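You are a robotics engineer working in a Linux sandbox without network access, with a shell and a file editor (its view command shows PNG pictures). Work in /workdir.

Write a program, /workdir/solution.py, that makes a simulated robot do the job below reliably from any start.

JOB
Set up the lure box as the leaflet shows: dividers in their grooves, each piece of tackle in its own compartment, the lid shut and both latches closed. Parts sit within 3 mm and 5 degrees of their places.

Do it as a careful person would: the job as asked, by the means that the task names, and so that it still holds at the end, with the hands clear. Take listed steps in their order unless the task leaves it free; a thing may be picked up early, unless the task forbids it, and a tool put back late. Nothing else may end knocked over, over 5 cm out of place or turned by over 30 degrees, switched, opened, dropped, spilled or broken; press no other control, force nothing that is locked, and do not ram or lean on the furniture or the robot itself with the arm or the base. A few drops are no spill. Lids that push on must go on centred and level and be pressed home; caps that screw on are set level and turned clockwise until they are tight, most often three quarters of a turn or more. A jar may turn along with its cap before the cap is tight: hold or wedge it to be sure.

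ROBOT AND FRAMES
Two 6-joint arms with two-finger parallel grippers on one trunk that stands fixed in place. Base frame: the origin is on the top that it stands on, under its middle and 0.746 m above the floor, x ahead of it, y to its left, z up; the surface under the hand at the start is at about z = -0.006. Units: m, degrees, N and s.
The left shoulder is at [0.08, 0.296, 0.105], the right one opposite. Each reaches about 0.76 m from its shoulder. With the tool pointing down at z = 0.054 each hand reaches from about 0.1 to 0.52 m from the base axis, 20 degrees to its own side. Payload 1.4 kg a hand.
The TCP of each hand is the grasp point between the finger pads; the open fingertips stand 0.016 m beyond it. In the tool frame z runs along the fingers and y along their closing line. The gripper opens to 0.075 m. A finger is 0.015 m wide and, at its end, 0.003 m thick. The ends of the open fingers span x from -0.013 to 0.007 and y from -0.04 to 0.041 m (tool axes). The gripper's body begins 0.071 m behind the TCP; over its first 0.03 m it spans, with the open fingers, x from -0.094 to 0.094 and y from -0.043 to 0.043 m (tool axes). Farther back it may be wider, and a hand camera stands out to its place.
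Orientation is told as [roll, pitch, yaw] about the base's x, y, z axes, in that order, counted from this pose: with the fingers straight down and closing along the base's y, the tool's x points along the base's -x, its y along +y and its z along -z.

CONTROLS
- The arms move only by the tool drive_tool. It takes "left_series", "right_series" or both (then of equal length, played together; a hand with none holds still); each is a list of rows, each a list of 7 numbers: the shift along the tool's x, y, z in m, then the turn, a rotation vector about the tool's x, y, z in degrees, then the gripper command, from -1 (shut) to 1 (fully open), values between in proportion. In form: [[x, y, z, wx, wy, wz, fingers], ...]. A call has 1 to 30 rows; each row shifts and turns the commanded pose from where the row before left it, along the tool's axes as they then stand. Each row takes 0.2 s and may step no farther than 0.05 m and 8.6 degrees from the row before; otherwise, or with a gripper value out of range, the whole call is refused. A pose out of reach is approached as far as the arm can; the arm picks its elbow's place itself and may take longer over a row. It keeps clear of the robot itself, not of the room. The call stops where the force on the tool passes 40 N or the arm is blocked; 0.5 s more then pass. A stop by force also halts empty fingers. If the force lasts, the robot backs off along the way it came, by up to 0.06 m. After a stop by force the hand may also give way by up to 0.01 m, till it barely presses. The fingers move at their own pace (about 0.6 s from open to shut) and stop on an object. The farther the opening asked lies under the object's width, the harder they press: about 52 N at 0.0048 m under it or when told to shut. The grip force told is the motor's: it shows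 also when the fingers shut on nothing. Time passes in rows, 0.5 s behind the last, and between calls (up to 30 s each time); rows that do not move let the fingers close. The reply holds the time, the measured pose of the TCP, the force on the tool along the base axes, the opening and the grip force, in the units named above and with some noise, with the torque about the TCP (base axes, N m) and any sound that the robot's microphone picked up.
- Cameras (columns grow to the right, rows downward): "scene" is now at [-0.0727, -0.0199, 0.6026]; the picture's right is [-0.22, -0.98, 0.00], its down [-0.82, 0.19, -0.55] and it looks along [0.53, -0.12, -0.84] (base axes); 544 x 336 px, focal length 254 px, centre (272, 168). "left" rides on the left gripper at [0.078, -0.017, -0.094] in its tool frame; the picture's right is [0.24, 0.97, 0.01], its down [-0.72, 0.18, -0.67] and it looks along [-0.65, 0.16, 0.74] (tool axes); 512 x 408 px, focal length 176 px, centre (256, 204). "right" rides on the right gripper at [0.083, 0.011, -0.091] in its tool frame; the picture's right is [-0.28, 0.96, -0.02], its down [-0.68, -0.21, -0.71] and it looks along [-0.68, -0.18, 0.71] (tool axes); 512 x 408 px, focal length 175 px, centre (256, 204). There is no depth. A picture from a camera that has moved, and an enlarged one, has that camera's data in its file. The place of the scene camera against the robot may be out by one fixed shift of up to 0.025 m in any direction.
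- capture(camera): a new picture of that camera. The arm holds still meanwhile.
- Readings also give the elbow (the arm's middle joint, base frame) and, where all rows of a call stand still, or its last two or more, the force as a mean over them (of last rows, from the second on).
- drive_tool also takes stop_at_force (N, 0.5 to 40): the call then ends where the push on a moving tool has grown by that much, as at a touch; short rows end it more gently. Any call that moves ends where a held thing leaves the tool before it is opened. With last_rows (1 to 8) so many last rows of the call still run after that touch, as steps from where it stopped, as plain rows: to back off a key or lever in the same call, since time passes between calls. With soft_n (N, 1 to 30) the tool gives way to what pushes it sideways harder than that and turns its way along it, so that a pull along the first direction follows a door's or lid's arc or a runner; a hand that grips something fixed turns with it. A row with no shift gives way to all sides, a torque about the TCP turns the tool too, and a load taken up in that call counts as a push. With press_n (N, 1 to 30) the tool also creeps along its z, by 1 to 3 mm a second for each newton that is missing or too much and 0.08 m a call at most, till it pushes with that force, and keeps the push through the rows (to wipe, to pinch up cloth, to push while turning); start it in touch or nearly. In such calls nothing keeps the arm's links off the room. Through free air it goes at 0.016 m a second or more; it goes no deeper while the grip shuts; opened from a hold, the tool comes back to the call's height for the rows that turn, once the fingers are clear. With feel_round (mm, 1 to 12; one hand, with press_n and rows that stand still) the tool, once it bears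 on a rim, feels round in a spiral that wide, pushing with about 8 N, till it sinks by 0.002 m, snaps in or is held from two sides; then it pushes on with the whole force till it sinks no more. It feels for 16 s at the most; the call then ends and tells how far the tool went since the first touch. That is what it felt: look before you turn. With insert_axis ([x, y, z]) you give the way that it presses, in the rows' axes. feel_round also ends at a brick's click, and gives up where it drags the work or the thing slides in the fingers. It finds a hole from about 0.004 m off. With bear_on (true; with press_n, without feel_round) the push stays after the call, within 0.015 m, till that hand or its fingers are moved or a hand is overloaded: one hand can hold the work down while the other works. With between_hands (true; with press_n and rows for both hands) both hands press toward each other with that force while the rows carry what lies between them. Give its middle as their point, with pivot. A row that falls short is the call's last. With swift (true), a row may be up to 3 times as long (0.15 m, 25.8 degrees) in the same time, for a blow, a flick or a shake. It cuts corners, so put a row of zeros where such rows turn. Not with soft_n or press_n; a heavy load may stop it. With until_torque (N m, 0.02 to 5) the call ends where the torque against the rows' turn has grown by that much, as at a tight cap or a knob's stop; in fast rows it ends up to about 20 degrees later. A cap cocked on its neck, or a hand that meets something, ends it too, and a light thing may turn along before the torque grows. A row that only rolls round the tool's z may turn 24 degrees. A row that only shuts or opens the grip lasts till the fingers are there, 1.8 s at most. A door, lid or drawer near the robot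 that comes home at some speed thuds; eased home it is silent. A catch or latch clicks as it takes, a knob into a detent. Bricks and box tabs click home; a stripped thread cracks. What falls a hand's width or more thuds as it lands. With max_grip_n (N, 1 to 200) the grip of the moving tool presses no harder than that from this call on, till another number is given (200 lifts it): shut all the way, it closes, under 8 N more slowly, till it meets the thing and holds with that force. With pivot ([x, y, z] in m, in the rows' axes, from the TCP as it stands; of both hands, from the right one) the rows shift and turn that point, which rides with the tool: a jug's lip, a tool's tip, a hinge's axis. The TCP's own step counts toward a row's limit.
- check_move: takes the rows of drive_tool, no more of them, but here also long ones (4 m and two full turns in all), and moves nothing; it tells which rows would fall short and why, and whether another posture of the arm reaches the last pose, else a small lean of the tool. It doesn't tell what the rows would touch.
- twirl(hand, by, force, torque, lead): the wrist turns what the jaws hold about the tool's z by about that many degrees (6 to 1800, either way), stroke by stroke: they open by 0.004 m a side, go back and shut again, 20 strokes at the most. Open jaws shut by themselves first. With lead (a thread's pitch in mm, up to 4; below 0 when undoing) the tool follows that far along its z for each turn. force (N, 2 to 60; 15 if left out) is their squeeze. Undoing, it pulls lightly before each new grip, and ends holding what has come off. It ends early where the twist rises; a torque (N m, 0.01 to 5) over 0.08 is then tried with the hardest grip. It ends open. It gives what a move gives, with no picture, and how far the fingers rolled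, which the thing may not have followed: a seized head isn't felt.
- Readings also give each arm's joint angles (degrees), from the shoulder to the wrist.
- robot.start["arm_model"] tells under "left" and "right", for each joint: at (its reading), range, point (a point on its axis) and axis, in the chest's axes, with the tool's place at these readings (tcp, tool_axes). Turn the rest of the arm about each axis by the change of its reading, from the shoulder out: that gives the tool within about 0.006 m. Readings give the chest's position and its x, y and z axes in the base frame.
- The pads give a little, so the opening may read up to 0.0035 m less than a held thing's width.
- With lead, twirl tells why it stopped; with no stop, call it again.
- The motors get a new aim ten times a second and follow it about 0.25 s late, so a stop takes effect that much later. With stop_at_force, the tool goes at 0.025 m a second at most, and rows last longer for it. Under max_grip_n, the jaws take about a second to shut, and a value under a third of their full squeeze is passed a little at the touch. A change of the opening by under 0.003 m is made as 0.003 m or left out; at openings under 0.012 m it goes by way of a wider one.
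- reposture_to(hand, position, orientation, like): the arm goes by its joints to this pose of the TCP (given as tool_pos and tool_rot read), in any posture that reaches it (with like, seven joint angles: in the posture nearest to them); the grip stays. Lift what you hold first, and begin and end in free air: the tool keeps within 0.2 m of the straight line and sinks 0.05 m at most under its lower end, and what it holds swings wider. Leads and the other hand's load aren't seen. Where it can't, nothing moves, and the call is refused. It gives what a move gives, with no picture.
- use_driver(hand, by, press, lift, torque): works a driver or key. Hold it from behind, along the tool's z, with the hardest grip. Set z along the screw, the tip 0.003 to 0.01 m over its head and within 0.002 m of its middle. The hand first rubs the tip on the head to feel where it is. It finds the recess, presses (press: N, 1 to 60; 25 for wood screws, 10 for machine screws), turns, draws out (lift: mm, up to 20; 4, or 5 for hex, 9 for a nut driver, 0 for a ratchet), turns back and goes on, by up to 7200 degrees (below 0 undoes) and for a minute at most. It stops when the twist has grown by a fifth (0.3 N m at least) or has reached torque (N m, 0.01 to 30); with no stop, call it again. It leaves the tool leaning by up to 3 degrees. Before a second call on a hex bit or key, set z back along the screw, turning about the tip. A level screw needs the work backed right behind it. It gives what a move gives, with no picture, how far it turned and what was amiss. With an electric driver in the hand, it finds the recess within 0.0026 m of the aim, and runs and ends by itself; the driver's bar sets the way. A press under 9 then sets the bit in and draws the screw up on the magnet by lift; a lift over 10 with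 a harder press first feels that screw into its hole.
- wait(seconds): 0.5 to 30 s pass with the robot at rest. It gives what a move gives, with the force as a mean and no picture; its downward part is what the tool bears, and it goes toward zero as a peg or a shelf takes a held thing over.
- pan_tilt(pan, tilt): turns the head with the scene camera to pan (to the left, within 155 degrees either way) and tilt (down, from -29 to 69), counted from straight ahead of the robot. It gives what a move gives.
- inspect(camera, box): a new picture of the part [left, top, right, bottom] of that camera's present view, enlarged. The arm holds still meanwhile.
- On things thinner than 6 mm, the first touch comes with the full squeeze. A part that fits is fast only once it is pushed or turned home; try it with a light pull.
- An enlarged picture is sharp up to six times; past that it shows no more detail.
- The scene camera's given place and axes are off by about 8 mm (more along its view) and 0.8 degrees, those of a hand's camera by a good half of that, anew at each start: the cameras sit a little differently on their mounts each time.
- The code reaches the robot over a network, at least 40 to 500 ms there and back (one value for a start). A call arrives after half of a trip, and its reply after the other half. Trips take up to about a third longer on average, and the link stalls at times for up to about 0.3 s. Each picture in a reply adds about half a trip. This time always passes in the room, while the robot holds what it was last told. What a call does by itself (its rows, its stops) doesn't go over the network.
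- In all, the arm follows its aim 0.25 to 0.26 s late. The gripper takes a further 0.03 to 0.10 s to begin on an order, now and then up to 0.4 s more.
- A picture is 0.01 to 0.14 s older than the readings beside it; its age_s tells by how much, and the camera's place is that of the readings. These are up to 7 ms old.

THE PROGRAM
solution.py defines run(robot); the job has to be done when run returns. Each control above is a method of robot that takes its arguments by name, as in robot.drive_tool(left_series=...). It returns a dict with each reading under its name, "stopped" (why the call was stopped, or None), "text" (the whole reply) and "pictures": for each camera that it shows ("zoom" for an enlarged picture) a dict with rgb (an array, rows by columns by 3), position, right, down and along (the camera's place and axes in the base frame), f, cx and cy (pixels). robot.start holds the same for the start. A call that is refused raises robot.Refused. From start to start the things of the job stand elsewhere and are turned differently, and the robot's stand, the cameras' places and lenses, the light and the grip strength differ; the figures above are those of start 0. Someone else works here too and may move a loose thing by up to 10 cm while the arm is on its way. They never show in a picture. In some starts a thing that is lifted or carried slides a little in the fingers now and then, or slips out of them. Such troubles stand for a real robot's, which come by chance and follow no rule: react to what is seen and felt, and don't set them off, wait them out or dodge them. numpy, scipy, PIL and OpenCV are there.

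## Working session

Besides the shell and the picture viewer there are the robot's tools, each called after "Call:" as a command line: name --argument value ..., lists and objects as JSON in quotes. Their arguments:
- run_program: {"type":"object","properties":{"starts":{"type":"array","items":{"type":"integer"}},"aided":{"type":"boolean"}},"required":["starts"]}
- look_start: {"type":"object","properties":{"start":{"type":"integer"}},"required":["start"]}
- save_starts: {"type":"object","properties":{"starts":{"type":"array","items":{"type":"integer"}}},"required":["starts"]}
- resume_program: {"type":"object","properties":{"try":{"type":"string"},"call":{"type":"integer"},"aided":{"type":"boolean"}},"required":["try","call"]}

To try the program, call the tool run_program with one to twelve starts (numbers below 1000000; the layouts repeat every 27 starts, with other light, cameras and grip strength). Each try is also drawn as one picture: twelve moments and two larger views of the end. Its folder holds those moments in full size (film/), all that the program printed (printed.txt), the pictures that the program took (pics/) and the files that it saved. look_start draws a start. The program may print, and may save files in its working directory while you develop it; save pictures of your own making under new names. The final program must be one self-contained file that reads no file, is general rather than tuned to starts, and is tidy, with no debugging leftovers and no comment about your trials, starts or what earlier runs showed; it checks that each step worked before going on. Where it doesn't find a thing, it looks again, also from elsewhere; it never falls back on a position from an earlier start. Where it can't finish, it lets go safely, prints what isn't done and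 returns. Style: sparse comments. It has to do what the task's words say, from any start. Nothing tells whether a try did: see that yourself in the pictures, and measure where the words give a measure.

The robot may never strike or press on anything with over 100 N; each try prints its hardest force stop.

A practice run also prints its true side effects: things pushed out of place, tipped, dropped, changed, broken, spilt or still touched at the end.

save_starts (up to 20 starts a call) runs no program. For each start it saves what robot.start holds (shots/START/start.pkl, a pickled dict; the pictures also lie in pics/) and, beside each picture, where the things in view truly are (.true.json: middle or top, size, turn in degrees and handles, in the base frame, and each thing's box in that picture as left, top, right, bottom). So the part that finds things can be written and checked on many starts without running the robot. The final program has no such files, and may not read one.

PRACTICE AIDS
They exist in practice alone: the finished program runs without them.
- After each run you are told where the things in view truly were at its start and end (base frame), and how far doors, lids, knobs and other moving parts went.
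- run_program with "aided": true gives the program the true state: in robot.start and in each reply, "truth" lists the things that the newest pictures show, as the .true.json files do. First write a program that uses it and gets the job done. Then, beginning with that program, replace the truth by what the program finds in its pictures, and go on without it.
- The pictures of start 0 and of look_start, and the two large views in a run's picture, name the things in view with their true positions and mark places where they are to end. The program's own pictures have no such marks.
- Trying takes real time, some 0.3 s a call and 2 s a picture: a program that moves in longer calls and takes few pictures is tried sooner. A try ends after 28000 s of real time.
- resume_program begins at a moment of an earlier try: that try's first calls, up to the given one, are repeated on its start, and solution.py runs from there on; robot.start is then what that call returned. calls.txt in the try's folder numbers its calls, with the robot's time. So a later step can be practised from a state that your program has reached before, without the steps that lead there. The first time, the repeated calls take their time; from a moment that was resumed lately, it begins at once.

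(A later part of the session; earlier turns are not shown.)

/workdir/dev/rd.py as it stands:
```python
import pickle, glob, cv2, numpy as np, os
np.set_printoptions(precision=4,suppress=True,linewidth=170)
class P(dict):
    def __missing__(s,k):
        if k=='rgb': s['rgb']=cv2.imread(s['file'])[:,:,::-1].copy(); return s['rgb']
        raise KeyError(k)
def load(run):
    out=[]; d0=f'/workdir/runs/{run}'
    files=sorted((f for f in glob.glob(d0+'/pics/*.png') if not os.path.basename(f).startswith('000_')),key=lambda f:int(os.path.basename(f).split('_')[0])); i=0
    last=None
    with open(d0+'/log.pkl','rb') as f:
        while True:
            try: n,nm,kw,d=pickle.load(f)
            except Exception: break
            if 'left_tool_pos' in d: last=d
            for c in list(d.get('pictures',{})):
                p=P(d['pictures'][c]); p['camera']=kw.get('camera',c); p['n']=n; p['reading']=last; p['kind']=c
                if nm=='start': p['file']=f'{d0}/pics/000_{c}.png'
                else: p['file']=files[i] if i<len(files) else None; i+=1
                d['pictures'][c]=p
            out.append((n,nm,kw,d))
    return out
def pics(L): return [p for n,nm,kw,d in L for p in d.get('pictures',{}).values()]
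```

```bash
cd /workdir && sed -n '141,260p' runs/046_start427/out.txt | grep -v "found red" | cut -c1-200; sed -n '/def find_rack/,/def find_tackle/p' dev/p6_scene.py; grep -n "RACK\|SLOT" dev/p[0-9]_*.py
```

```text
232 481 rack [ 0.154 -0.481 -0.005] -95.060 0.378 False 0.338
232 481 take rack 1.821 right (20, 0, 0, 0) 0.381 moved [ 0.  -0.1  0.   0.   0.   0.3] 
236 491 gripped None 0.008 74.200 [2.3, 0.2, 9.4]
238 495 TROUBLE the fingers did not get hold of the rack
238 495 plan divider 1.917 14.000 -inf
239 499 go right [-125.    0.   65.   75.    0.    0.] 2 None
241 501 go right [-125.    0.   65.   75.    0.    0.] 2 None
247 502 SLIDE rack 1.117 [74.7  6.6  0.   0.   0.   0. ] (10, 0, 0, 0) 0.967 []
248 537 go right [-78.  24.  91.  75.  -2.  17.] 2 None
249 537 rack [ 0.155 -0.481 -0.005] -95.235 0.407 False 0.394
249 537 take rack 0.967 right (10, 0, 0, 0) 1.613 moved [ 0.4  0.8  0.   0.   0.  -0.2] 
250 543 gripped None inf 74.200 [-1.5, -0.4, 8.5]
252 546 TROUBLE the fingers did not get hold of the rack
252 546 plan divider 2.502 14.000 -inf
253 550 go right [-125.    0.   65.   75.    0.    0.] 2 None
255 553 go right [-125.    0.   65.   75.    0.    0.] 2 None
261 554 SLIDE rack 0.700 [ 52.1 -20.3   0.    0.    0.  -30. ] (20, 0, 0, 0) 1.777 []
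262 588 go right [-79.  32.  83.  84.  -5.  16.] 2 None
263 588 rack [ 0.154 -0.481 -0.005] -95.223 0.346 False 0.356
263 588 take rack 1.777 right (20, 0, 0, 0) 6.196 moved [-0.2 -0.7  0.   0.   0.   0. ] 
264 594 gripped None inf 74.200 [0.3, -1.4, 12.4]
266 598 TROUBLE the fingers did not get hold of the rack
266 598 plan divider 2.227 14.000 -inf
267 602 go right [-125.    0.   65.   75.    0.    0.] 2 None
269 604 go right [-125.    0.   65.   75.    0.    0.] 2 None
275 605 SLIDE rack -0.096 [ 52.1 -20.3   0.    0.    0.  -15. ] (20, 0, 0, 0) -0.119 []
276 640 go right [-78.  28.  90.  81.  -5.  17.] 2 None
277 640 rack [ 0.154 -0.482 -0.005] -95.204 0.325 False 0.294
277 640 take rack -0.119 right (20, 0, 0, 0) 1.024 moved [0.5 0.1 0.  0.  0.  0. ] 
282 651 gripped None 0.001 74.500 [0.6, -1.8, -2.0]
284 655 TROUBLE the fingers did not get hold of the rack
284 655 plan divider 2.760 14.000 -inf
285 659 go right [-125.    0.   65.   75.    0.    0.] 2 None
291 660 SLIDE rack -0.264 [74.7  6.8  0.   0.   0.   0. ] (10, 0, 0, 0) -0.414 []
292 695 go right [-78.  24.  91.  75.  -2.  17.] 2 None
293 695 rack [ 0.153 -0.486 -0.005] -94.943 0.404 False 0.357
293 695 take rack -0.414 right (10, 0, 0, 0) 5.204 moved [ 4.5 -0.1  0.   0.   0.   0.3] 
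299 706 gripped None 0.002 74.500 [-0.4, -4.0, 7.3]
301 712 TROUBLE the fingers did not get hold of the rack
301 712 plan divider 6.985 14.000 -inf
302 715 go right [-125.    0.   65.   75.    0.    0.] 2 None
308 716 SLIDE rack 1.994 [ 27.1 -22.8   0.    0.    0.  -15. ] (20, 0, 0, 0) 2.456 []
309 751 go right [-78.  29.  89.  82.  -5.  16.] 2 None
310 751 rolled 0.587 0.198 -0.259 36.027
310 751 found yellow bobber [ 0.35  -0.658 -0.002] 2.981 0.589 0.587
310 751 rack [ 0.153 -0.486 -0.005] -94.819 0.322 False 0.285
310 751 take rack 2.456 right (20, 0, 0, 0) 4.124 moved [-0.1  0.1  0.   0.   0.   0.1] 
311 759 gripped None inf 74.500 [0.8, -1.8, 8.1]
313 762 TROUBLE the fingers did not get hold of the rack
313 762 plan divider 6.828 14.000 -inf
314 766 go right [-125.    0.   65.   75.    0.    0.] 2 None
316 768 go right [-125.    0.   65.   75.    0.    0.] 2 None
322 769 SLIDE rack 1.408 [ 51.9 -20.7   0.    0.    0.  -15. ] (10, 0, 0, 0) 1.585 []
323 804 go right [-78.  25.  90.  75.  -2.  17.] 2 None
324 804 rack [ 0.154 -0.486 -0.005] -95.010 0.405 False 0.357
324 804 take rack 1.585 right (10, 0, 0, 0) 5.149 moved [ 0.  -0.   0.   0.   0.  -0.2] 
330 815 gripped None 0.003 74.500 [-0.9, 2.2, 6.1]
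332 820 TROUBLE the fingers did not get hold of the rack
332 820 plan divider 6.922 14.000 -inf
333 824 go right [-125.    0.   65.   75.    0.    0.] 2 None
339 825 SLIDE rack -0.289 [ 27.1 -22.7   0.    0.    0.  -15. ] (20, 0, 0, 0) 0.269 []
340 860 go right [-78.  29.  89.  82.  -5.  16.] 2 None
341 860 rack [ 0.151 -0.52  -0.005] -94.906 0.315 True 0.376
341 860 take rack 0.269 right (20, 0, 0, 0) None moved [33.8  0.1  0.   0.   0.   0.1] 
341 860 TROUBLE the rack is not where it was
341 860 FAILED fit divider 3 the rack is not where it was
341 860 == move the hands clear
342 868 go right [-125.    0.   65.   75.    0.    0.] 2 None
    def find_rack(self, views, centre, reach):
        """Looks for the block with the dividers. Returns whether it was found."""
        views = [self.mask(view) for view in views]
        starts = seeds(views, 'slats', self.z + 0.03, lambda P: norm(P - centre, axis=1) < reach, 600)
        T, _ = spot(views, rack_score, starts, self.z, 12, 0.1, spread=0.015)
        if T is None:
            return False
        starts = apply(T, lattice(np.linspace(-0.03, 0.03, 21), [-0.01, 0, 0.01], [0]))
        T, _ = spot(views, slots_score, starts, self.z, 60, 0.08, spread=0.003)
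        if self.rack is not None and T[:3, 0] @ self.rack[:3, 0] < 0:
            T = T @ pose(R=rz(180))
        return self.sight_rack(views, T) and self.sight_rack(views, self.rack)

    def wood_overlap(self, view, T):
        """How well the wood in the view agrees with the block at T."""
        body, near = (view.paint(np.zeros_like(view.hidden), corners(block(T, size * [-1, -1, 0], size))) for size in (RACK, RACK * [1.7, 1, 1]))
        seen, wood = (near > 0) & (view.hidden == 0), layer(view, 'wood')
        bare = body > view.without([d.solid(T @ d.slot) for d in self.racked]).hidden
        return (bare * wood)[seen].sum() / (np.maximum(bare, wood)[seen].sum() + 1)

    def sight_rack(self, views, guess=None):
        """Measures the block, and how the dividers stand in its slots. It is easily taken to be a slot or two off."""
        fits, start = [], self.rack if guess is None else guess
        for x in np.r_[-0.004, 0.004, np.linspace(-0.068, 0.068, 17)]:
            T = start @ pose([x, 0, 0])
            T, quality = match(views, RACK_PARTS, T, [0.004, 0.006, 0, 0, 0, 0.03], [d.solid(T @ d.slot) for d in self.racked])
            if not any(self.in_box(pose(p)) for p in corners(block(T, 0.005 - RACK, RACK - 0.005))):
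                anew = guess is not None or abs((inv(start) @ T)[0, 3]) > 0.016
                fits.append((quality + 0.5 * self.wood_overlap(views[0], T) - 0.05 * anew, quality, T, anew))
        _, quality, T, anew = max(fits, key=lambda fit: fit[0], default=(0, 0, start, False))
        log('rack', T[:3, 3], yaw_of(T), quality, anew, 2 * (_ - quality + 0.05 * anew))
        if quality < 0.27 + 0.03 * anew:
            return False
        self.rack = T
        if anew:
            for d, seen in zip(self.racked, sorted((Divider(x) for x in SLOTS), key=lambda d: -self.sight_slot(d, views))):
                d.slot, d.measured = seen.slot, seen.measured
        else:
            for d in self.racked:
                self.sight_slot(d, views)
        return True

    def sight_slot(self, d, views):
        before, pivot = self.where(d), 0.006 * UP
        slant = max(abs(unit(apply(inv(before), view.T[:3, 3]))[0]) for view in views)
        if d.measured and not 0.15 < slant < 0.6:
            return 1.0
        screens = self.screens(views, before, [other for other in self.racked if abs(other.slot[0, 3] - d.slot[0, 3]) < 0.01])
        starts = itertools.product([0] if d.measured else [0, -0.016, 0.016], [-4, 4])
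        T, quality = best_fit(match(views, [(d.racked_shape, pose())], before @ pose(pivot + [0, y, 0], ry(lean)) @ pose(-pivot),
                                    [0.0005, 0.006, 0.0005, 0, 0.05, 0.006], screens, pivot) for y, lean in starts)
        if quality > d.fair:
            d.slot, d.measured = d.slot @ pose([0, (inv(before) @ T)[1, 3], 0]), slant > 0.15
        return quality

    def find_tackle(self, thing, views, centre, reach, least=0.0):
dev/p5_find.py:165:RACK = np.array([0.1, 0.03, 0.018])
dev/p5_find.py:166:SLOTS = (np.arange(6) - 2.5) * 0.034
dev/p5_find.py:168:SLOT_FLOOR = 0.006
dev/p5_find.py:174:    outside = np.vstack([lattice([-0.15, 0.15], [-0.03, 0, 0.03], [0.02]), lattice(SLOTS, [-0.075, 0.075], [0.02])])
dev/p5_find.py:181:    top = SLOT_FLOOR + DIVIDER[2]
dev/p5_find.py:182:    edges = read('ridge', lattice(SLOTS, np.linspace(-0.034, 0.034, 7), [top - 0.001]))
dev/p5_find.py:183:    beyond = read('ridge', lattice(SLOTS, [-0.046, 0.046], [top - 0.001]))
dev/p5_find.py:184:    ends, past = (read('wood', lattice([-x, x], [-0.02, 0, 0.02], [RACK[2]]), 0.3) for x in (0.094, 0.125))
dev/p6_scene.py:6:SLOT_SHAPE = Shape(corners(block(pose([0, 0, RACK[2]]), [-0.0022, -RACK[1], -0.0001], [0.0022, RACK[1], 0])))
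dev/p6_scene.py:7:RACK_PARTS = [(Shape(corners(block(pose(), RACK * [-1, -1, 0], RACK)), 'wood'), pose())] + [(SLOT_SHAPE, pose([x, 0, 0])) for x in SLOTS]
dev/p6_scene.py:49:        self.slot, self.measured = pose([x, 0, SLOT_FLOOR]), False
dev/p6_scene.py:139:HANDLES = {'rack': [Handle('rack', 2 * RACK[1], 0.01, slot=pose([x, 0, 0])) for x in (0, -0.034, 0.034, -0.068, 0.068, -0.09, 0.09)],
dev/p6_scene.py:160:        self.rig, self.tackle, self.dividers = rig, tackle_list(), [Divider(x) for x in SLOTS]
dev/p6_scene.py:206:            out.append(block(self.rack, RACK * [-1, -1, 0], RACK))
dev/p6_scene.py:221:        return self.rack is not None and (np.abs(inv(self.rack) @ T)[:2, 3] < RACK[:2] + margin).all()
dev/p6_scene.py:274:        body, near = (view.paint(np.zeros_like(view.hidden), corners(block(T, size * [-1, -1, 0], size))) for size in (RACK, RACK * [1.7, 1, 1]))
dev/p6_scene.py:284:            T, quality = match(views, RACK_PARTS, T, [0.004, 0.006, 0, 0, 0, 0.03], [d.solid(T @ d.slot) for d in self.racked])
dev/p6_scene.py:285:            if not any(self.in_box(pose(p)) for p in corners(block(T, 0.005 - RACK, RACK - 0.005))):
dev/p6_scene.py:294:            for d, seen in zip(self.racked, sorted((Divider(x) for x in SLOTS), key=lambda d: -self.sight_slot(d, views))):
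dev/p6_scene.py:326:            raised = shifted(T, ray * RACK[2] / ray[2])
dev/p6_scene.py:347:        ground = FLOOR if self.in_box(T) else RACK[2] * self.on_rack(T)
```

```bash
cd /workdir/dev && cat v.py; python3 v.py 046_start427 60 84 142
```

```text
"""v.py run call... : the pictures of these calls"""
import sys
from rd import *
import os
if os.path.exists('/tmp/a.png'): os.remove('/tmp/a.png')
def sheet(ims,w=480,h=380,per=3):
    out=[]
    for im in ims:
        k=min(w/im.shape[1],h/im.shape[0]); im=cv2.resize(im,None,fx=k,fy=k,interpolation=cv2.INTER_AREA); out.append(cv2.copyMakeBorder(im,0,h+1-im.shape[0],0,w+1-im.shape[1],0))
    out+=[out[0]*0]*(-len(out)%per if len(out)>per else 0)
    cv2.imwrite('/tmp/a.png',np.vstack([np.hstack(out[i:i+per]) for i in range(0,len(out),per)]))
if __name__=='__main__':
    ims=[]
    for a in sys.argv[1:]:
        if '_' in a: P={p['n']:p for p in pics(load(a))}; continue
        a=str(min(P,key=lambda n:abs(n-int(a)-.1))); im=cv2.imread(P[int(a)]['file']); im=(255*(im/255)**.75).astype('u1'); cv2.putText(im,a,(5,20),0,.6,(255,0,255),2); ims.append(im)
    sheet(ims)
```

```bash
cd /workdir/dev && python3 v.py 046_start427 55 56 57 58 59 60 84 142 175; cat w.py; python3 - <<'E'
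from rd import *
for p in pics(load('046_start427')):
    if 48<p['n']<86: print(p['n'],p['file'].split('/')[-1])
E
```

```text
"""w.py run method call... [run method call...]: present code from the snapshots just before these calls, fits drawn"""
from snap import *
from v import sheet
ims=[]; watch(ims); lib.LOG[:]=[print]
for a in sys.argv[1:]:
    if '_start' in a: run=a
    elif not a.isdigit(): method=a
    else:
        i,job,args=list(snaps(run,method,int(a)-6,int(a)-1))[-1]; job.rig.robot.i=i; n=len(ims)
        try: getattr(job,method)(*args)
        except (Trouble,Replay.End) as e: print('->',repr(e))
        for im in ims[n:]: cv2.putText(im,a,(5,45),0,.6,(255,0,255),2)
sheet(ims[:12],400,320,4)
50 057_scene.png
51 058_zoom.png
52 059_zoom.png
56 064_scene.png
57 065_zoom.png
58 066_zoom.png
59 067_zoom.png
60 068_zoom.png
62 071_scene.png
63 072_zoom.png
64 073_zoom.png
65 074_zoom.png
66 075_zoom.png
68 077_scene.png
69 078_zoom.png
70 079_zoom.png
71 080_zoom.png
72 081_zoom.png
75 085_right.png
76 086_zoom.png
77 087_zoom.png
78 088_zoom.png
79 089_zoom.png
81 091_scene.png
84 095_right.png
```

View /tmp/a.png

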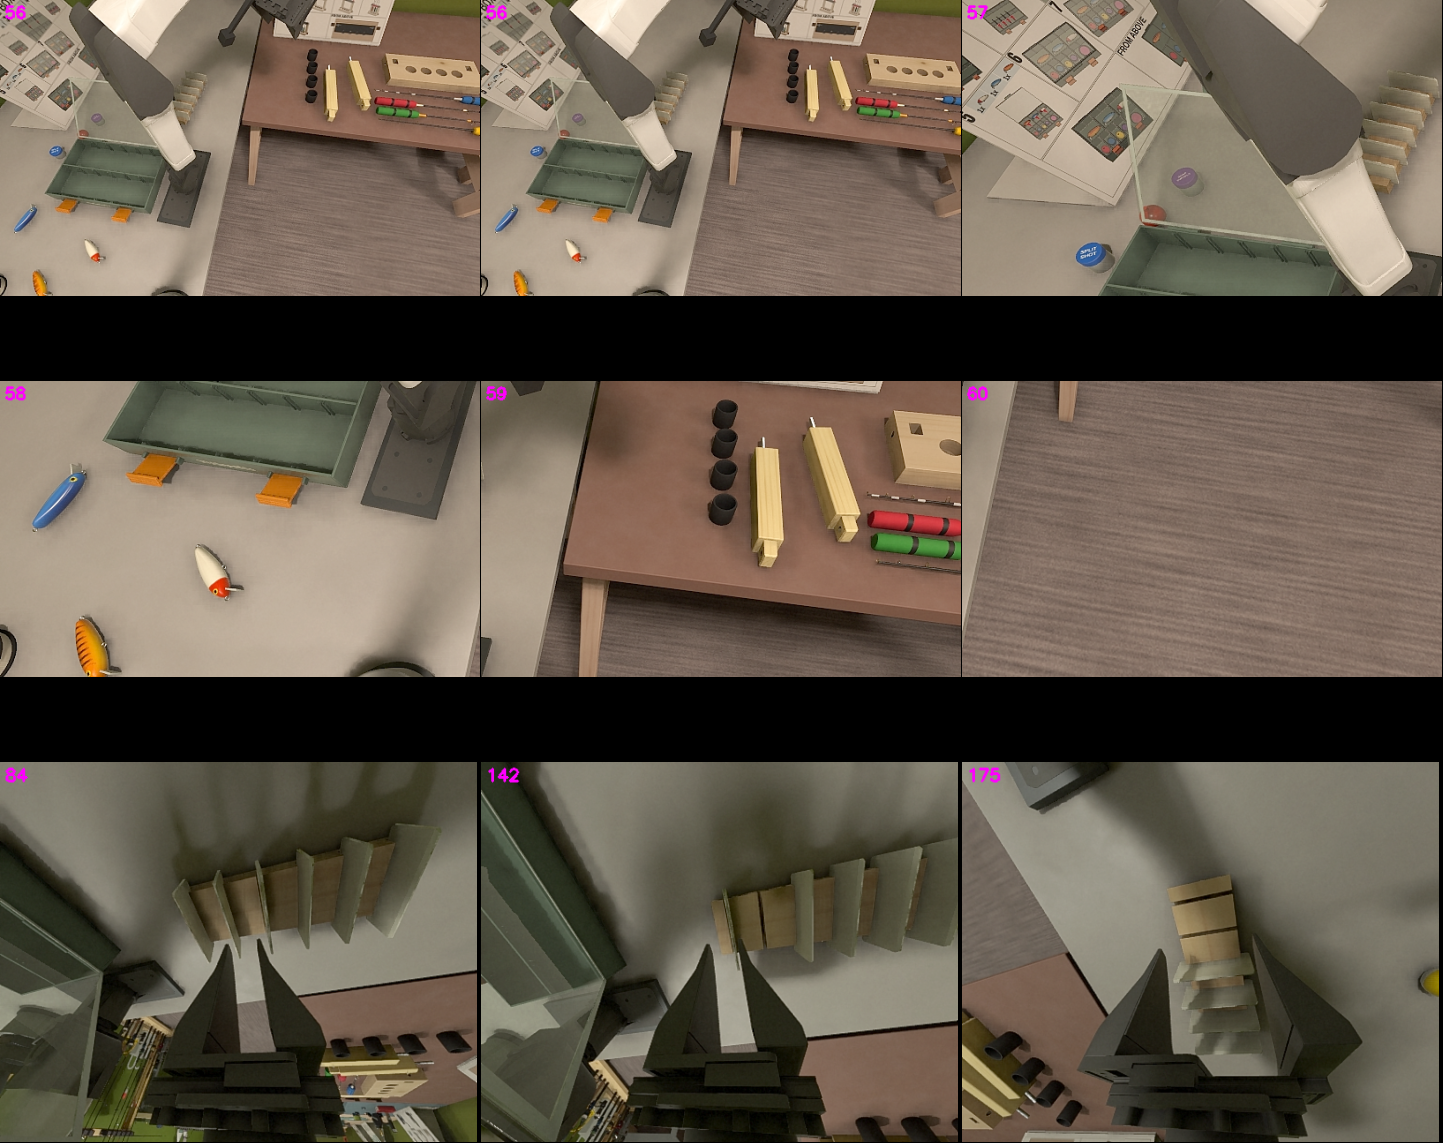

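```bash
cd /workdir/dev && cat snap.py | head -70; python3 snap.py 046_start427 2>&1 | tail -3; python3 w.py 046_start427 sight 84 142 175 2>&1 | tail
```

```text
"""snap.py run... : replays runs with their own code, pickles the Job at the entry of chosen methods.
snaps(run, method) then yields (call, job, args) made of the PRESENT code, wired to the logged replies."""
import sys,io,types,pickle,importlib.util,contextlib
import lib
from lib import *
METHODS='sight sight_held stow locate check_seats shut_lid close_latch recover keep survey fit_divider sight_box find_box put_back'.split()
class Pk(pickle.Pickler):
    def persistent_id(s,o):
        if isinstance(o,(types.FunctionType,Replay,types.GeneratorType,itertools.chain)) or type(o).__name__ in('View','Shape'): return 'x'
        if isinstance(o,np.ndarray) and o.size>1e5: return 'x'
class OldHold:
    def __new__(c,*a): return Hold(*(a if len(a)==7 else a[:4]+(0,)+a[4:]))
class Un(pickle.Unpickler):
    def persistent_load(s,i): return None
    def find_class(s,m,n):
        if n=='Hold': return OldHold
        return getattr(lib,n) if m=='sol' else super().find_class(m,n)
class Truthful(Replay):
    last_text=''
    @property
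    def seen_truth(s):
        now=[]; k=s.i
        while k>0 and not(now and s.L[k][1]=='drive_tool'): now+=(s.L[k][3].get('truth') or [])*bool(s.L[k][3].get('pictures')); k-=1
        return dict(now=now,**{'box':t for t in now if t['name']=='lure box'})
def make(run,until=1500):
    spec=importlib.util.spec_from_file_location('sol',f'/workdir/runs/{run}/solution.py'); S=importlib.util.module_from_spec(spec); sys.modules['sol']=S; spec.loader.exec_module(S)
    R=Replay(run); R.L=R.L[:until]; R.__dict__.update(seen_truth=None,last_text=''); out=[]
    for m in METHODS:
        def new(self,*a,m=m,old=getattr(S.Job,m,None)):
            f=io.BytesIO(); Pk(f).dump((self,a)); out.append((m,R.i,f.getvalue()))
            for e in R.L[1:max(1,R.i-30)]:
                for p in e[3].get('pictures',{}).values(): p.pop('rgb',0)
            return old(self,*a)
        setattr(S.Job,m,new)
    try:
        with contextlib.redirect_stdout(io.StringIO()): S.run(R)
    except Replay.End: pass
    pickle.dump(out,open(f'/workdir/runs/{run}/snaps.pkl','wb')); print(run,R.i,len(R.L),len(out))
def snaps(run,method,lo=0,hi=1e9):
    if not os.path.exists(f'/workdir/runs/{run}/snaps.pkl'): make(run)
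    R=Truthful(run); fresh={t.name:t for t in tackle_list()}
    for m,i,b in pickle.load(open(f'/workdir/runs/{run}/snaps.pkl','rb')):
        if m==method and lo<=i<=hi:
            job,a=Un(io.BytesIO(b)).load(); R.i=i; job.rig.robot=R; job.rig.lenses=dict(R.start['pictures'])
            for t in job.scene.tackle: t.__dict__.update(fresh[t.name].__dict__)
            job.__dict__.setdefault('begun',set())
            yield i,job,a
def watch(ims,keep=lambda:True):
    """draws every outline fit into ims"""
    old=lib.match
    def match(views,parts,T,sigma,screens=(),pivot=(0,0,0)):
        T1,q=old(views,parts,T,sigma,screens,pivot)
        for v in views if keep() else []:
            im=show(v)
            for s,at in parts: draw_shape(im,v,s,T@at,screens,(255,0,0)); draw_shape(im,v,s,T1@at,screens,(0,255,0))
            cv2.putText(im,'q%.2f'%q,(5,20),0,.6,(255,0,255),2); ims.append(im)
        return T1,q
    lib.match=match
if __name__=='__main__':
    from multiprocessing import Pool
    with Pool(2,maxtasksperchild=1) as P: P.map(make,sys.argv[1:],1)
046_start427 345 346 71
Still running in the background as job /tmp/bash_jobs.1000/18e92a7750f8 (pid 29114).
```

View /tmp/a.png

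```text
The path /tmp/a.png does not exist. Please provide a valid path.
```

```bash
cd /workdir/dev && cat p5_find.py p5_match.py
```

```text
# ---------------------------------------------------------------- colours

HUES = {'red': (2, 16), 'orange': (24, 19), 'yellow': (50, 12), 'blue': (217, 19), 'purple': (269, 23), 'pink': (332, 22)}
SHADES = {'cool': [-1, 0, 1], 'warm': [1, -0.5, -0.5], 'dark': [-0.33, -0.33, -0.33]}


def ramp(x, a, b):
    return np.clip((x - a) / (b - a), 0, 1)


def table_colour(view):
    """The colour of the table top: that of the lighter, plain and pale parts of the picture."""
    rgb, grey = view.rgb[::3, ::3], cv2.blur(view.grey, (3, 3))[::3, ::3]
    uv = np.dstack(np.meshgrid(np.arange(0, view.size[0], 3), np.arange(0, view.size[1], 3)))
    plain = ndimage.maximum_filter(grey, 3) < 1.12 * ndimage.minimum_filter(grey, 3) + 3
    good = plain & (view.hidden[::3, ::3] == 0) & (rgb.min(2) > 0.6 * rgb.max(2)) & (view.rays(uv)[..., 2] < -0.4)
    good = good if good.sum() > 30 else np.ones_like(good)
    return np.median(rgb[good & (grey >= 0.65 * np.percentile(grey[good], 90))], axis=0) + 1


def layer(view, name):
    """How much each pixel has the named colour or look, mostly from 0 to 1. The table counts as white."""
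    if name not in view.layers:
        view.layers[name] = np.float32(new_layer(view, name))
    return view.layers[name]


def new_layer(view, name):
    if name == 'hsv':
        return cv2.cvtColor(np.float32((cv2.GaussianBlur(view.rgb, (0, 0), 0.7) + 3) / view.white), cv2.COLOR_RGB2HSV)
    if name in SHADES:
        return np.log(cv2.GaussianBlur(view.rgb, (0, 0), 0.7) + 10) @ SHADES[name]
    hue, saturation, light = cv2.split(layer(view, 'hsv'))

    def near(middle, width):
        return ramp(np.abs(wrap(hue - middle)), 1.4 * width, 0.7 * width)

    if name in HUES:
        if view.veil is not None:
            saturation = saturation * (1 + view.paint(np.zeros_like(view.hidden), corners(view.veil)) / 400)
        return near(*HUES[name]) * ramp(saturation, *((0.15, 0.4) if 180 < HUES[name][0] < 300 else (0.28, 0.55))) * ramp(light, 0.12, 0.3)
    if name == 'green':
        return near(155, 35) * ramp(saturation, 0.07, 0.14) * ramp(saturation, 0.55, 0.4) * ramp(light, 0.95, 0.7)
    if name == 'dusky':
        return near(150, 45) * ramp(saturation, 0.015, 0.04) * ramp(saturation, 0.55, 0.4) * ramp(light, 0.85, 0.7)
    if name == 'olive':
        return near(80, 28) * ramp(saturation, 0.2, 0.35)
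    if name == 'wood':
        return near(30, 18) * ramp(saturation, 0.1, 0.2) * ramp(saturation, 0.65, 0.52)
    if name == 'pale':
        return ramp(saturation, 0.25, 0.16) * ramp(light, 0.35, 0.5)
    if name == 'light':
        return np.log(np.clip(light, 0.2, 2))
    if name == 'busy':
        rough = cv2.morphologyEx(cv2.GaussianBlur(layer(view, 'light'), (0, 0), view.f / 600), cv2.MORPH_GRADIENT,
                                 np.ones((int(view.f / 120) * 2 + 1,) * 2))
        return ramp(rough, 0.12, 0.25)
    if name == 'plain':
        return layer(view, 'pale') * (1 - layer(view, 'busy'))
    if name == 'slats':
        return layer(view, 'busy') * np.maximum(layer(view, 'pale'), layer(view, 'wood'))
    if name == 'ridge':
        ridge = layer(view, 'light') - cv2.GaussianBlur(layer(view, 'light'), (0, 0), view.f / 250)
        return np.tanh(8 * ridge) - layer(view, 'wood')
    raise KeyError(name)


# ---------------------------------------------------------------- searching with marks

def lattice(xs, ys, zs):
    return np.stack(np.meshgrid(xs, ys, zs, indexing='ij'), -1).reshape(-1, 3).astype(float)


def ring(radius, z, n=12):
    a = np.arange(n) * 2 * np.pi / n
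    return np.c_[radius * np.cos(a), radius * np.sin(a), np.full(n, z)]


def gather(views, name, P, unseen=0.0):
    """A layer's mean value at points of the scene over the views that show them."""
    total, count = np.zeros(P.shape[:-1]), np.zeros(P.shape[:-1])
    for view in views:
        uv = np.clip(view.project(P), -9, 9999)
        seen = view.shows(uv)
        total += sample(layer(view, name), uv) * seen
        count += seen
    return np.where(count > 0, total / np.maximum(count, 1), unseen)


def seeds(views, name, z, allowed, most=500):
    """Points at the height z where the views have this look."""
    P = np.vstack([view.on_level(np.argwhere((layer(view, name) > 0.5) & (view.hidden == 0))[:, ::-1], z) for view in views])
    P = P[allowed(P)]
    for cell in (0.003, 0.006, 0.012, 0.024, 0.048):
        P = P[np.unique(np.round(P[:, :2] / cell) @ [1, 1e4], return_index=True)[1]]
        if len(P) <= most:
            break
    return P


def spot(views, score, starts, z, turns, size, anchor=(0, 0), spread=0.01):
    """The pose on the table z that scores best, and its score.

    score(read) rates many poses at once; read(layer, points, unseen) gives the layer at points of the thing.
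    The search begins with the thing's anchor at each of the starts, in so many turns.
    """
    rng = np.random.default_rng(0)

    def placed(X, points):
        c, s = np.cos(X[:, 2:]), np.sin(X[:, 2:])
        x, y = points[:, 0] - anchor[0], points[:, 1] - anchor[1]
        return np.dstack([X[:, :1] + c * x - s * y, X[:, 1:2] + s * x + c * y, 0 * c + z + points[:, 2]])

    def rate(X):
        return score(lambda name, points, unseen=0.0: gather(views, name, placed(X, points), unseen))

    if not len(starts):
        return None, -1.0
    X = np.repeat(np.asarray(starts, float), turns, axis=0)
    X[:, 2] = (np.arange(len(X)) + np.repeat(rng.random(len(starts)), turns)) * 2 * np.pi / turns * (turns > 1)
    step = np.array([spread, spread, min(np.pi / turns, 2 * spread / size) * (turns > 1)])
    for keep in (60, 40, 25, 15, 10, 6, 4, 3, 1):
        values = np.concatenate([rate(part) for part in np.array_split(X, len(X) // 1000 + 1)])
        best = X[np.argsort(-values)[:keep]]
        X = np.vstack([best, best[np.arange(360) % len(best)] + rng.normal(size=(360, 3)) * step])
        step *= 0.68
    return pose(placed(best, np.zeros((1, 3)))[0, 0], rz(deg(best[0, 2]))), values.max()


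def box_score(look):
    """A dark green oblong with two orange latches at its front."""
    def score(read):
        inside = lattice(np.linspace(-0.128, 0.128, 7), np.linspace(-0.078, 0.078, 5), [0.003, 0.043])
        outside = np.vstack([lattice([-0.16, 0.16], [-0.06, 0, 0.06], [0.02]), lattice([-0.12, -0.04, 0.04, 0.12], [-0.11, 0.11], [0.02])])
        latches = lattice([-0.085, -0.065, 0.065, 0.085], [-0.098, -0.11], [0.028])
        return read(look, inside, 0.35).mean(1) - 0.6 * read(look, outside, 0.1).mean(1) + 0.4 * read('orange', latches, 0.3).mean(1)
    return score


def wall_score(read):
    along = np.linspace(-0.8, 0.8, 40)
    return (read('olive', lattice(along, [0.012, 0.05], [0])) * read('pale', lattice(along, [-0.012, -0.05], [0]))).mean(1)


LEAFLET = pose(R=rx(-31.3))
LEAFLET_SIZE = (0.218, 0.302)
LEAFLET_PANELS = np.array([[-106, 51, 50, 29, 100], [103, 49, 52, 33, 100], [-160, 207, 22, 14, 100], [48, 210, 50, 24, 55],
                           [-56, 141, 43, 25, 45], [49, 141, 43, 25, 40], [-160, 118, 22, 13, 50], [-57, 207, 22, 13, 50],
                           [152, 208, 22, 13, 50], [-65, 287, 142, 9, 50]]) / 1000


def leaflet_score(read):
    """The likeness to a white card with the leaflet's dark panels."""
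    P = lattice(np.linspace(-0.228, 0.228, 24), [0], np.linspace(0.007, 0.311, 17))
    x, z, wide, high, dark = LEAFLET_PANELS.T
    shade = ((abs(P[:, :1] - x) < wide) & (abs(P[:, 2:] - z) < high)) @ dark + 0.04 * (abs(P[:, ::2]) > LEAFLET_SIZE).any(1)
    light = read('light', apply(LEAFLET, P), np.nan)
    seen = np.isfinite(light)
    count = seen.sum(1, keepdims=True) + 1e-6
    light = (np.nan_to_num(light) - np.nansum(light, 1, keepdims=True) / count) * seen
    return -unit(light) @ unit(shade - shade.mean())


RACK = np.array([0.1, 0.03, 0.018])
SLOTS = (np.arange(6) - 2.5) * 0.034
DIVIDER = np.array([0.0015, 0.0395, 0.039])
SLOT_FLOOR = 0.006


def rack_score(read):
    """A patch of pale slats and wood on the plain table."""
    inside = lattice(np.linspace(-0.09, 0.09, 10), [-0.03, -0.01, 0.01, 0.03], [0.015, 0.04])
    outside = np.vstack([lattice([-0.15, 0.15], [-0.03, 0, 0.03], [0.02]), lattice(SLOTS, [-0.075, 0.075], [0.02])])
    return (read('slats', inside, 0.3).mean(1) + 0.6 * read('plain', outside, 0.6).mean(1) +
            np.minimum(read('wood', inside).mean(1), 0.15) - 0.6)


def slots_score(read):
    """The light top edges of six dividers."""
    top = SLOT_FLOOR + DIVIDER[2]
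    edges = read('ridge', lattice(SLOTS, np.linspace(-0.034, 0.034, 7), [top - 0.001]))
    beyond = read('ridge', lattice(SLOTS, [-0.046, 0.046], [top - 0.001]))
    ends, past = (read('wood', lattice([-x, x], [-0.02, 0, 0.02], [RACK[2]]), 0.3) for x in (0.094, 0.125))
    return edges.mean(1) - 0.3 * beyond.mean(1) + 0.5 * (ends - past).mean(1) + rack_score(read)


def round_score(colour, radius, z):
    def score(read):
        inside = np.vstack([ring(0.8 * radius, z), ring(0.4 * radius, z, 5)])
        around_it = ring(1.5 * radius + 0.004, z, 16)
        return (read(colour, inside, 0.3).mean(1) - 3 * read(colour, around_it).mean(1) -
                0.4 * (1 - read('pale', ring(radius + 0.028, 0.01), 0.8).mean(1)))
    return score


def bait_score(colour):
    def score(read):
        flanks = np.vstack([lattice([-0.02, -0.007, 0.007, 0.02], [-0.02, 0.02], [0.009]), lattice([-0.041, 0.041], [0], [0.009])])
        bare = 0.4 * (1 - read('pale', flanks * [1.4, 1.7, 1], 0.8).mean(1))
        if colour != 'white':
            body = np.vstack([lattice(np.linspace(-0.028, 0.028, 9), [0], [0.01]), lattice([-0.012, 0, 0.012], [-0.006, 0.006], [0.01])])
            return read(colour, body, 0.3).mean(1) - 1.5 * read(colour, flanks).mean(1) - bare
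        head = read('red', lattice([-0.026, -0.021], [-0.004, 0, 0.004], [0.01]), 0.2).mean(1)
        along = np.linspace(-0.011, 0.021, 5)
        body, sides = lattice(along, [-0.002, 0.002], [0.012]), lattice(along, [-0.013, 0.013], [0.006])
        relief = np.clip(read('light', body) - read('light', sides), -0.3, 0.3).mean(1)
        return head * (0.3 + 0.4 * read('pale', body, 0.5).mean(1) + 1.5 * relief) - 3 * read('red', np.vstack([flanks, sides, body[4:]])).mean(1) - bare
    return score


# ---------------------------------------------------------------- matching outlines

class Shape:
    """Points along the edges of a convex solid. Its tint names a layer that is stronger inside than around it."""

    def __init__(self, points, tint=None):
        self.points, self.tint, hull, rows = points, tint, ConvexHull(points), []
        for i, k in np.argwhere(hull.neighbors > np.arange(len(hull.neighbors))[:, None]):
            faces = hull.equations[[i, hull.neighbors[i, k]], :3]
            a, b = points[np.delete(hull.simplices[i], k)]
            if faces[0] @ faces[1] < 0.9999:
                n = max(1, int((75 if len(points) < 20 else 35) * np.sqrt(norm(b - a))))
                rows += [[a + (b - a) * (j + 0.5) / n, unit(b - a), *faces] for j in range(n)]
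        self.edges = np.array(rows)

    def seen(self, view, T, screens):
        """The edge points that the view shows, and what each asks of the edge field."""
        P, along, one, other = self.edges.transpose(1, 0, 2)
        sight = unit(apply(inv(T), view.T[:3, 3]) - P)
        facing = (sight * one).sum(1) > 0, (sight * other).sum(1) > 0
        rim = facing[0] != facing[1]
        keep = rim | (facing[0] & ((one * other).sum(1) < 0.92))
        W = apply(T, P[keep])
        keep[keep] = view.shows(np.clip(view.project(W), -9, 9999), 2) & ~behind(W + 0.003 * unit(view.T[:3, 3] - W), view.T[:3, 3], screens)
        out = np.cross(along, sight)[keep]
        out *= np.sign((out * (one + other)[keep]).sum(1))[:, None]
        x, y = unit((out @ T[:3, :3].T @ view.T[:3, :3])[:, :2]).T
        share = rim[keep] * (0.6 if self.tint else 0.0)
        weight = norm(out, axis=1) * np.where(rim[keep], 1, 0.6)
        return P[keep], np.c_[(1 - share) * (x * x - y * y), (1 - share) * 2 * x * y, -share * x, -share * y] * weight[:, None], weight.sum()


def edge_field(view, tint, blur):
    """For each pixel, the direction of the edges near it (as a doubled angle) and the slope of a layer."""
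    def slope(image):
        return [cv2.Sobel(image, -1, 1 - k, k) / 8 for k in (0, 1)]

    if (tint, 0) not in view.layers:
        x, y = slope(view.logs)
        power = (x * x + y * y).mean(2)
        total = power + 6 * np.median(power) + 0.006 ** 2 + 0.25 * cv2.dilate(power, np.ones((5, 5)))
        # Under a wide blur, smooth shading would outweigh the edges.
        shading = 6 * cv2.morphologyEx(power, cv2.MORPH_OPEN, np.ones((9, 9)))
        u, v = slope(layer(view, tint or 'light'))
        steep = cv2.dilate(np.hypot(u, v), np.ones((5, 5))) + 0.04
        view.layers[tint, 0] = [np.dstack([1.25 * (x * x - y * y).mean(2) / t, 2.5 * (x * y).mean(2) / t, u / steep, v / steep])
                                for t in (total, total + shading)]
    if (tint, blur) not in view.layers:
        view.layers[tint, blur] = cv2.GaussianBlur(view.layers[tint, 0][blur > 2], (0, 0), blur) * np.float32(np.hypot(1, blur / 1.3))
    return view.layers[tint, blur]


def match(views, parts, T, sigma, screens=(), pivot=(0, 0, 0)):
    """Fits the outlines of parts, each (shape, pose in the thing), for a thing that is near T.

    sigma is the doubt about T: shifts along and turns about its own axes at the pivot.
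    Returns the pose and how well the edges agree (up to 1).
    """
    rng, sigma, P0 = np.random.default_rng(0), np.asarray(sigma, float), pose(pivot)
    mean, cov = np.zeros(6), np.eye(6) * 1.7
    span = np.vstack([corners(block(T @ at, s.points.min(0), s.points.max(0))) for s, at in parts])
    views = [view.cropped(np.c_[span, np.full(len(span), 0.012 + 3 * sigma[:3].max())]) for view in views]
    for count in [320] + [160] * 21 + [1]:
        X = mean + rng.normal(size=(count, 6)) @ np.linalg.cholesky(cov).T * (np.arange(count) > 0)[:, None]
        poses = np.tile(np.eye(4), (count, 1, 1))
        poses[:, :3, 3], poses[:, :3, :3] = (X * sigma)[:, :3], Rotation.from_rotvec((X * sigma)[:, 3:]).as_matrix()
        poses = T @ P0 @ poses @ inv(P0)
        hiding = list(screens) + [block(poses[0] @ at, s.points.min(0), s.points.max(0)) for s, at in parts if len(s.points) < 20]
        value, quality = -(X * X).sum(1) / 2, []
        for view in views:
            M, got, most = np.float32(inv(view.T) @ poses), 0.0, 1e-6
            for shape, at in parts:
                P, wanted, weight = shape.seen(view, poses[0] @ at, hiding if len(parts) > 1 else screens)
                if len(P):
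                    uv = view.pixels(np.float32(apply(at, P)) @ M[:, :3, :3].transpose(0, 2, 1) + M[:, None, :3, 3])
                    blur = 2 ** int(np.clip(np.log2(0.5 * np.median(norm(uv.std(0), axis=1)) + 1e-6), 0, 4))
                    got, most = got + (sample(edge_field(view, shape.tint, blur), uv) * wanted).sum((1, 2)), most + weight
            value = value + 40 * got / max(most, 40)
            quality += [got[0] / most] if most > 15 else []
        best = X[np.argsort(-value)[:20]]
        cov = 0.35 * cov + 0.6 * (best - mean).T @ (best - mean) / len(best)
        mean = np.average(best, axis=0, weights=1 / np.arange(3, 3 + len(best)))
    return poses[0], np.mean(quality or [0.0])


def best_fit(fits):
    return max(fits, key=lambda fit: fit[1])
```

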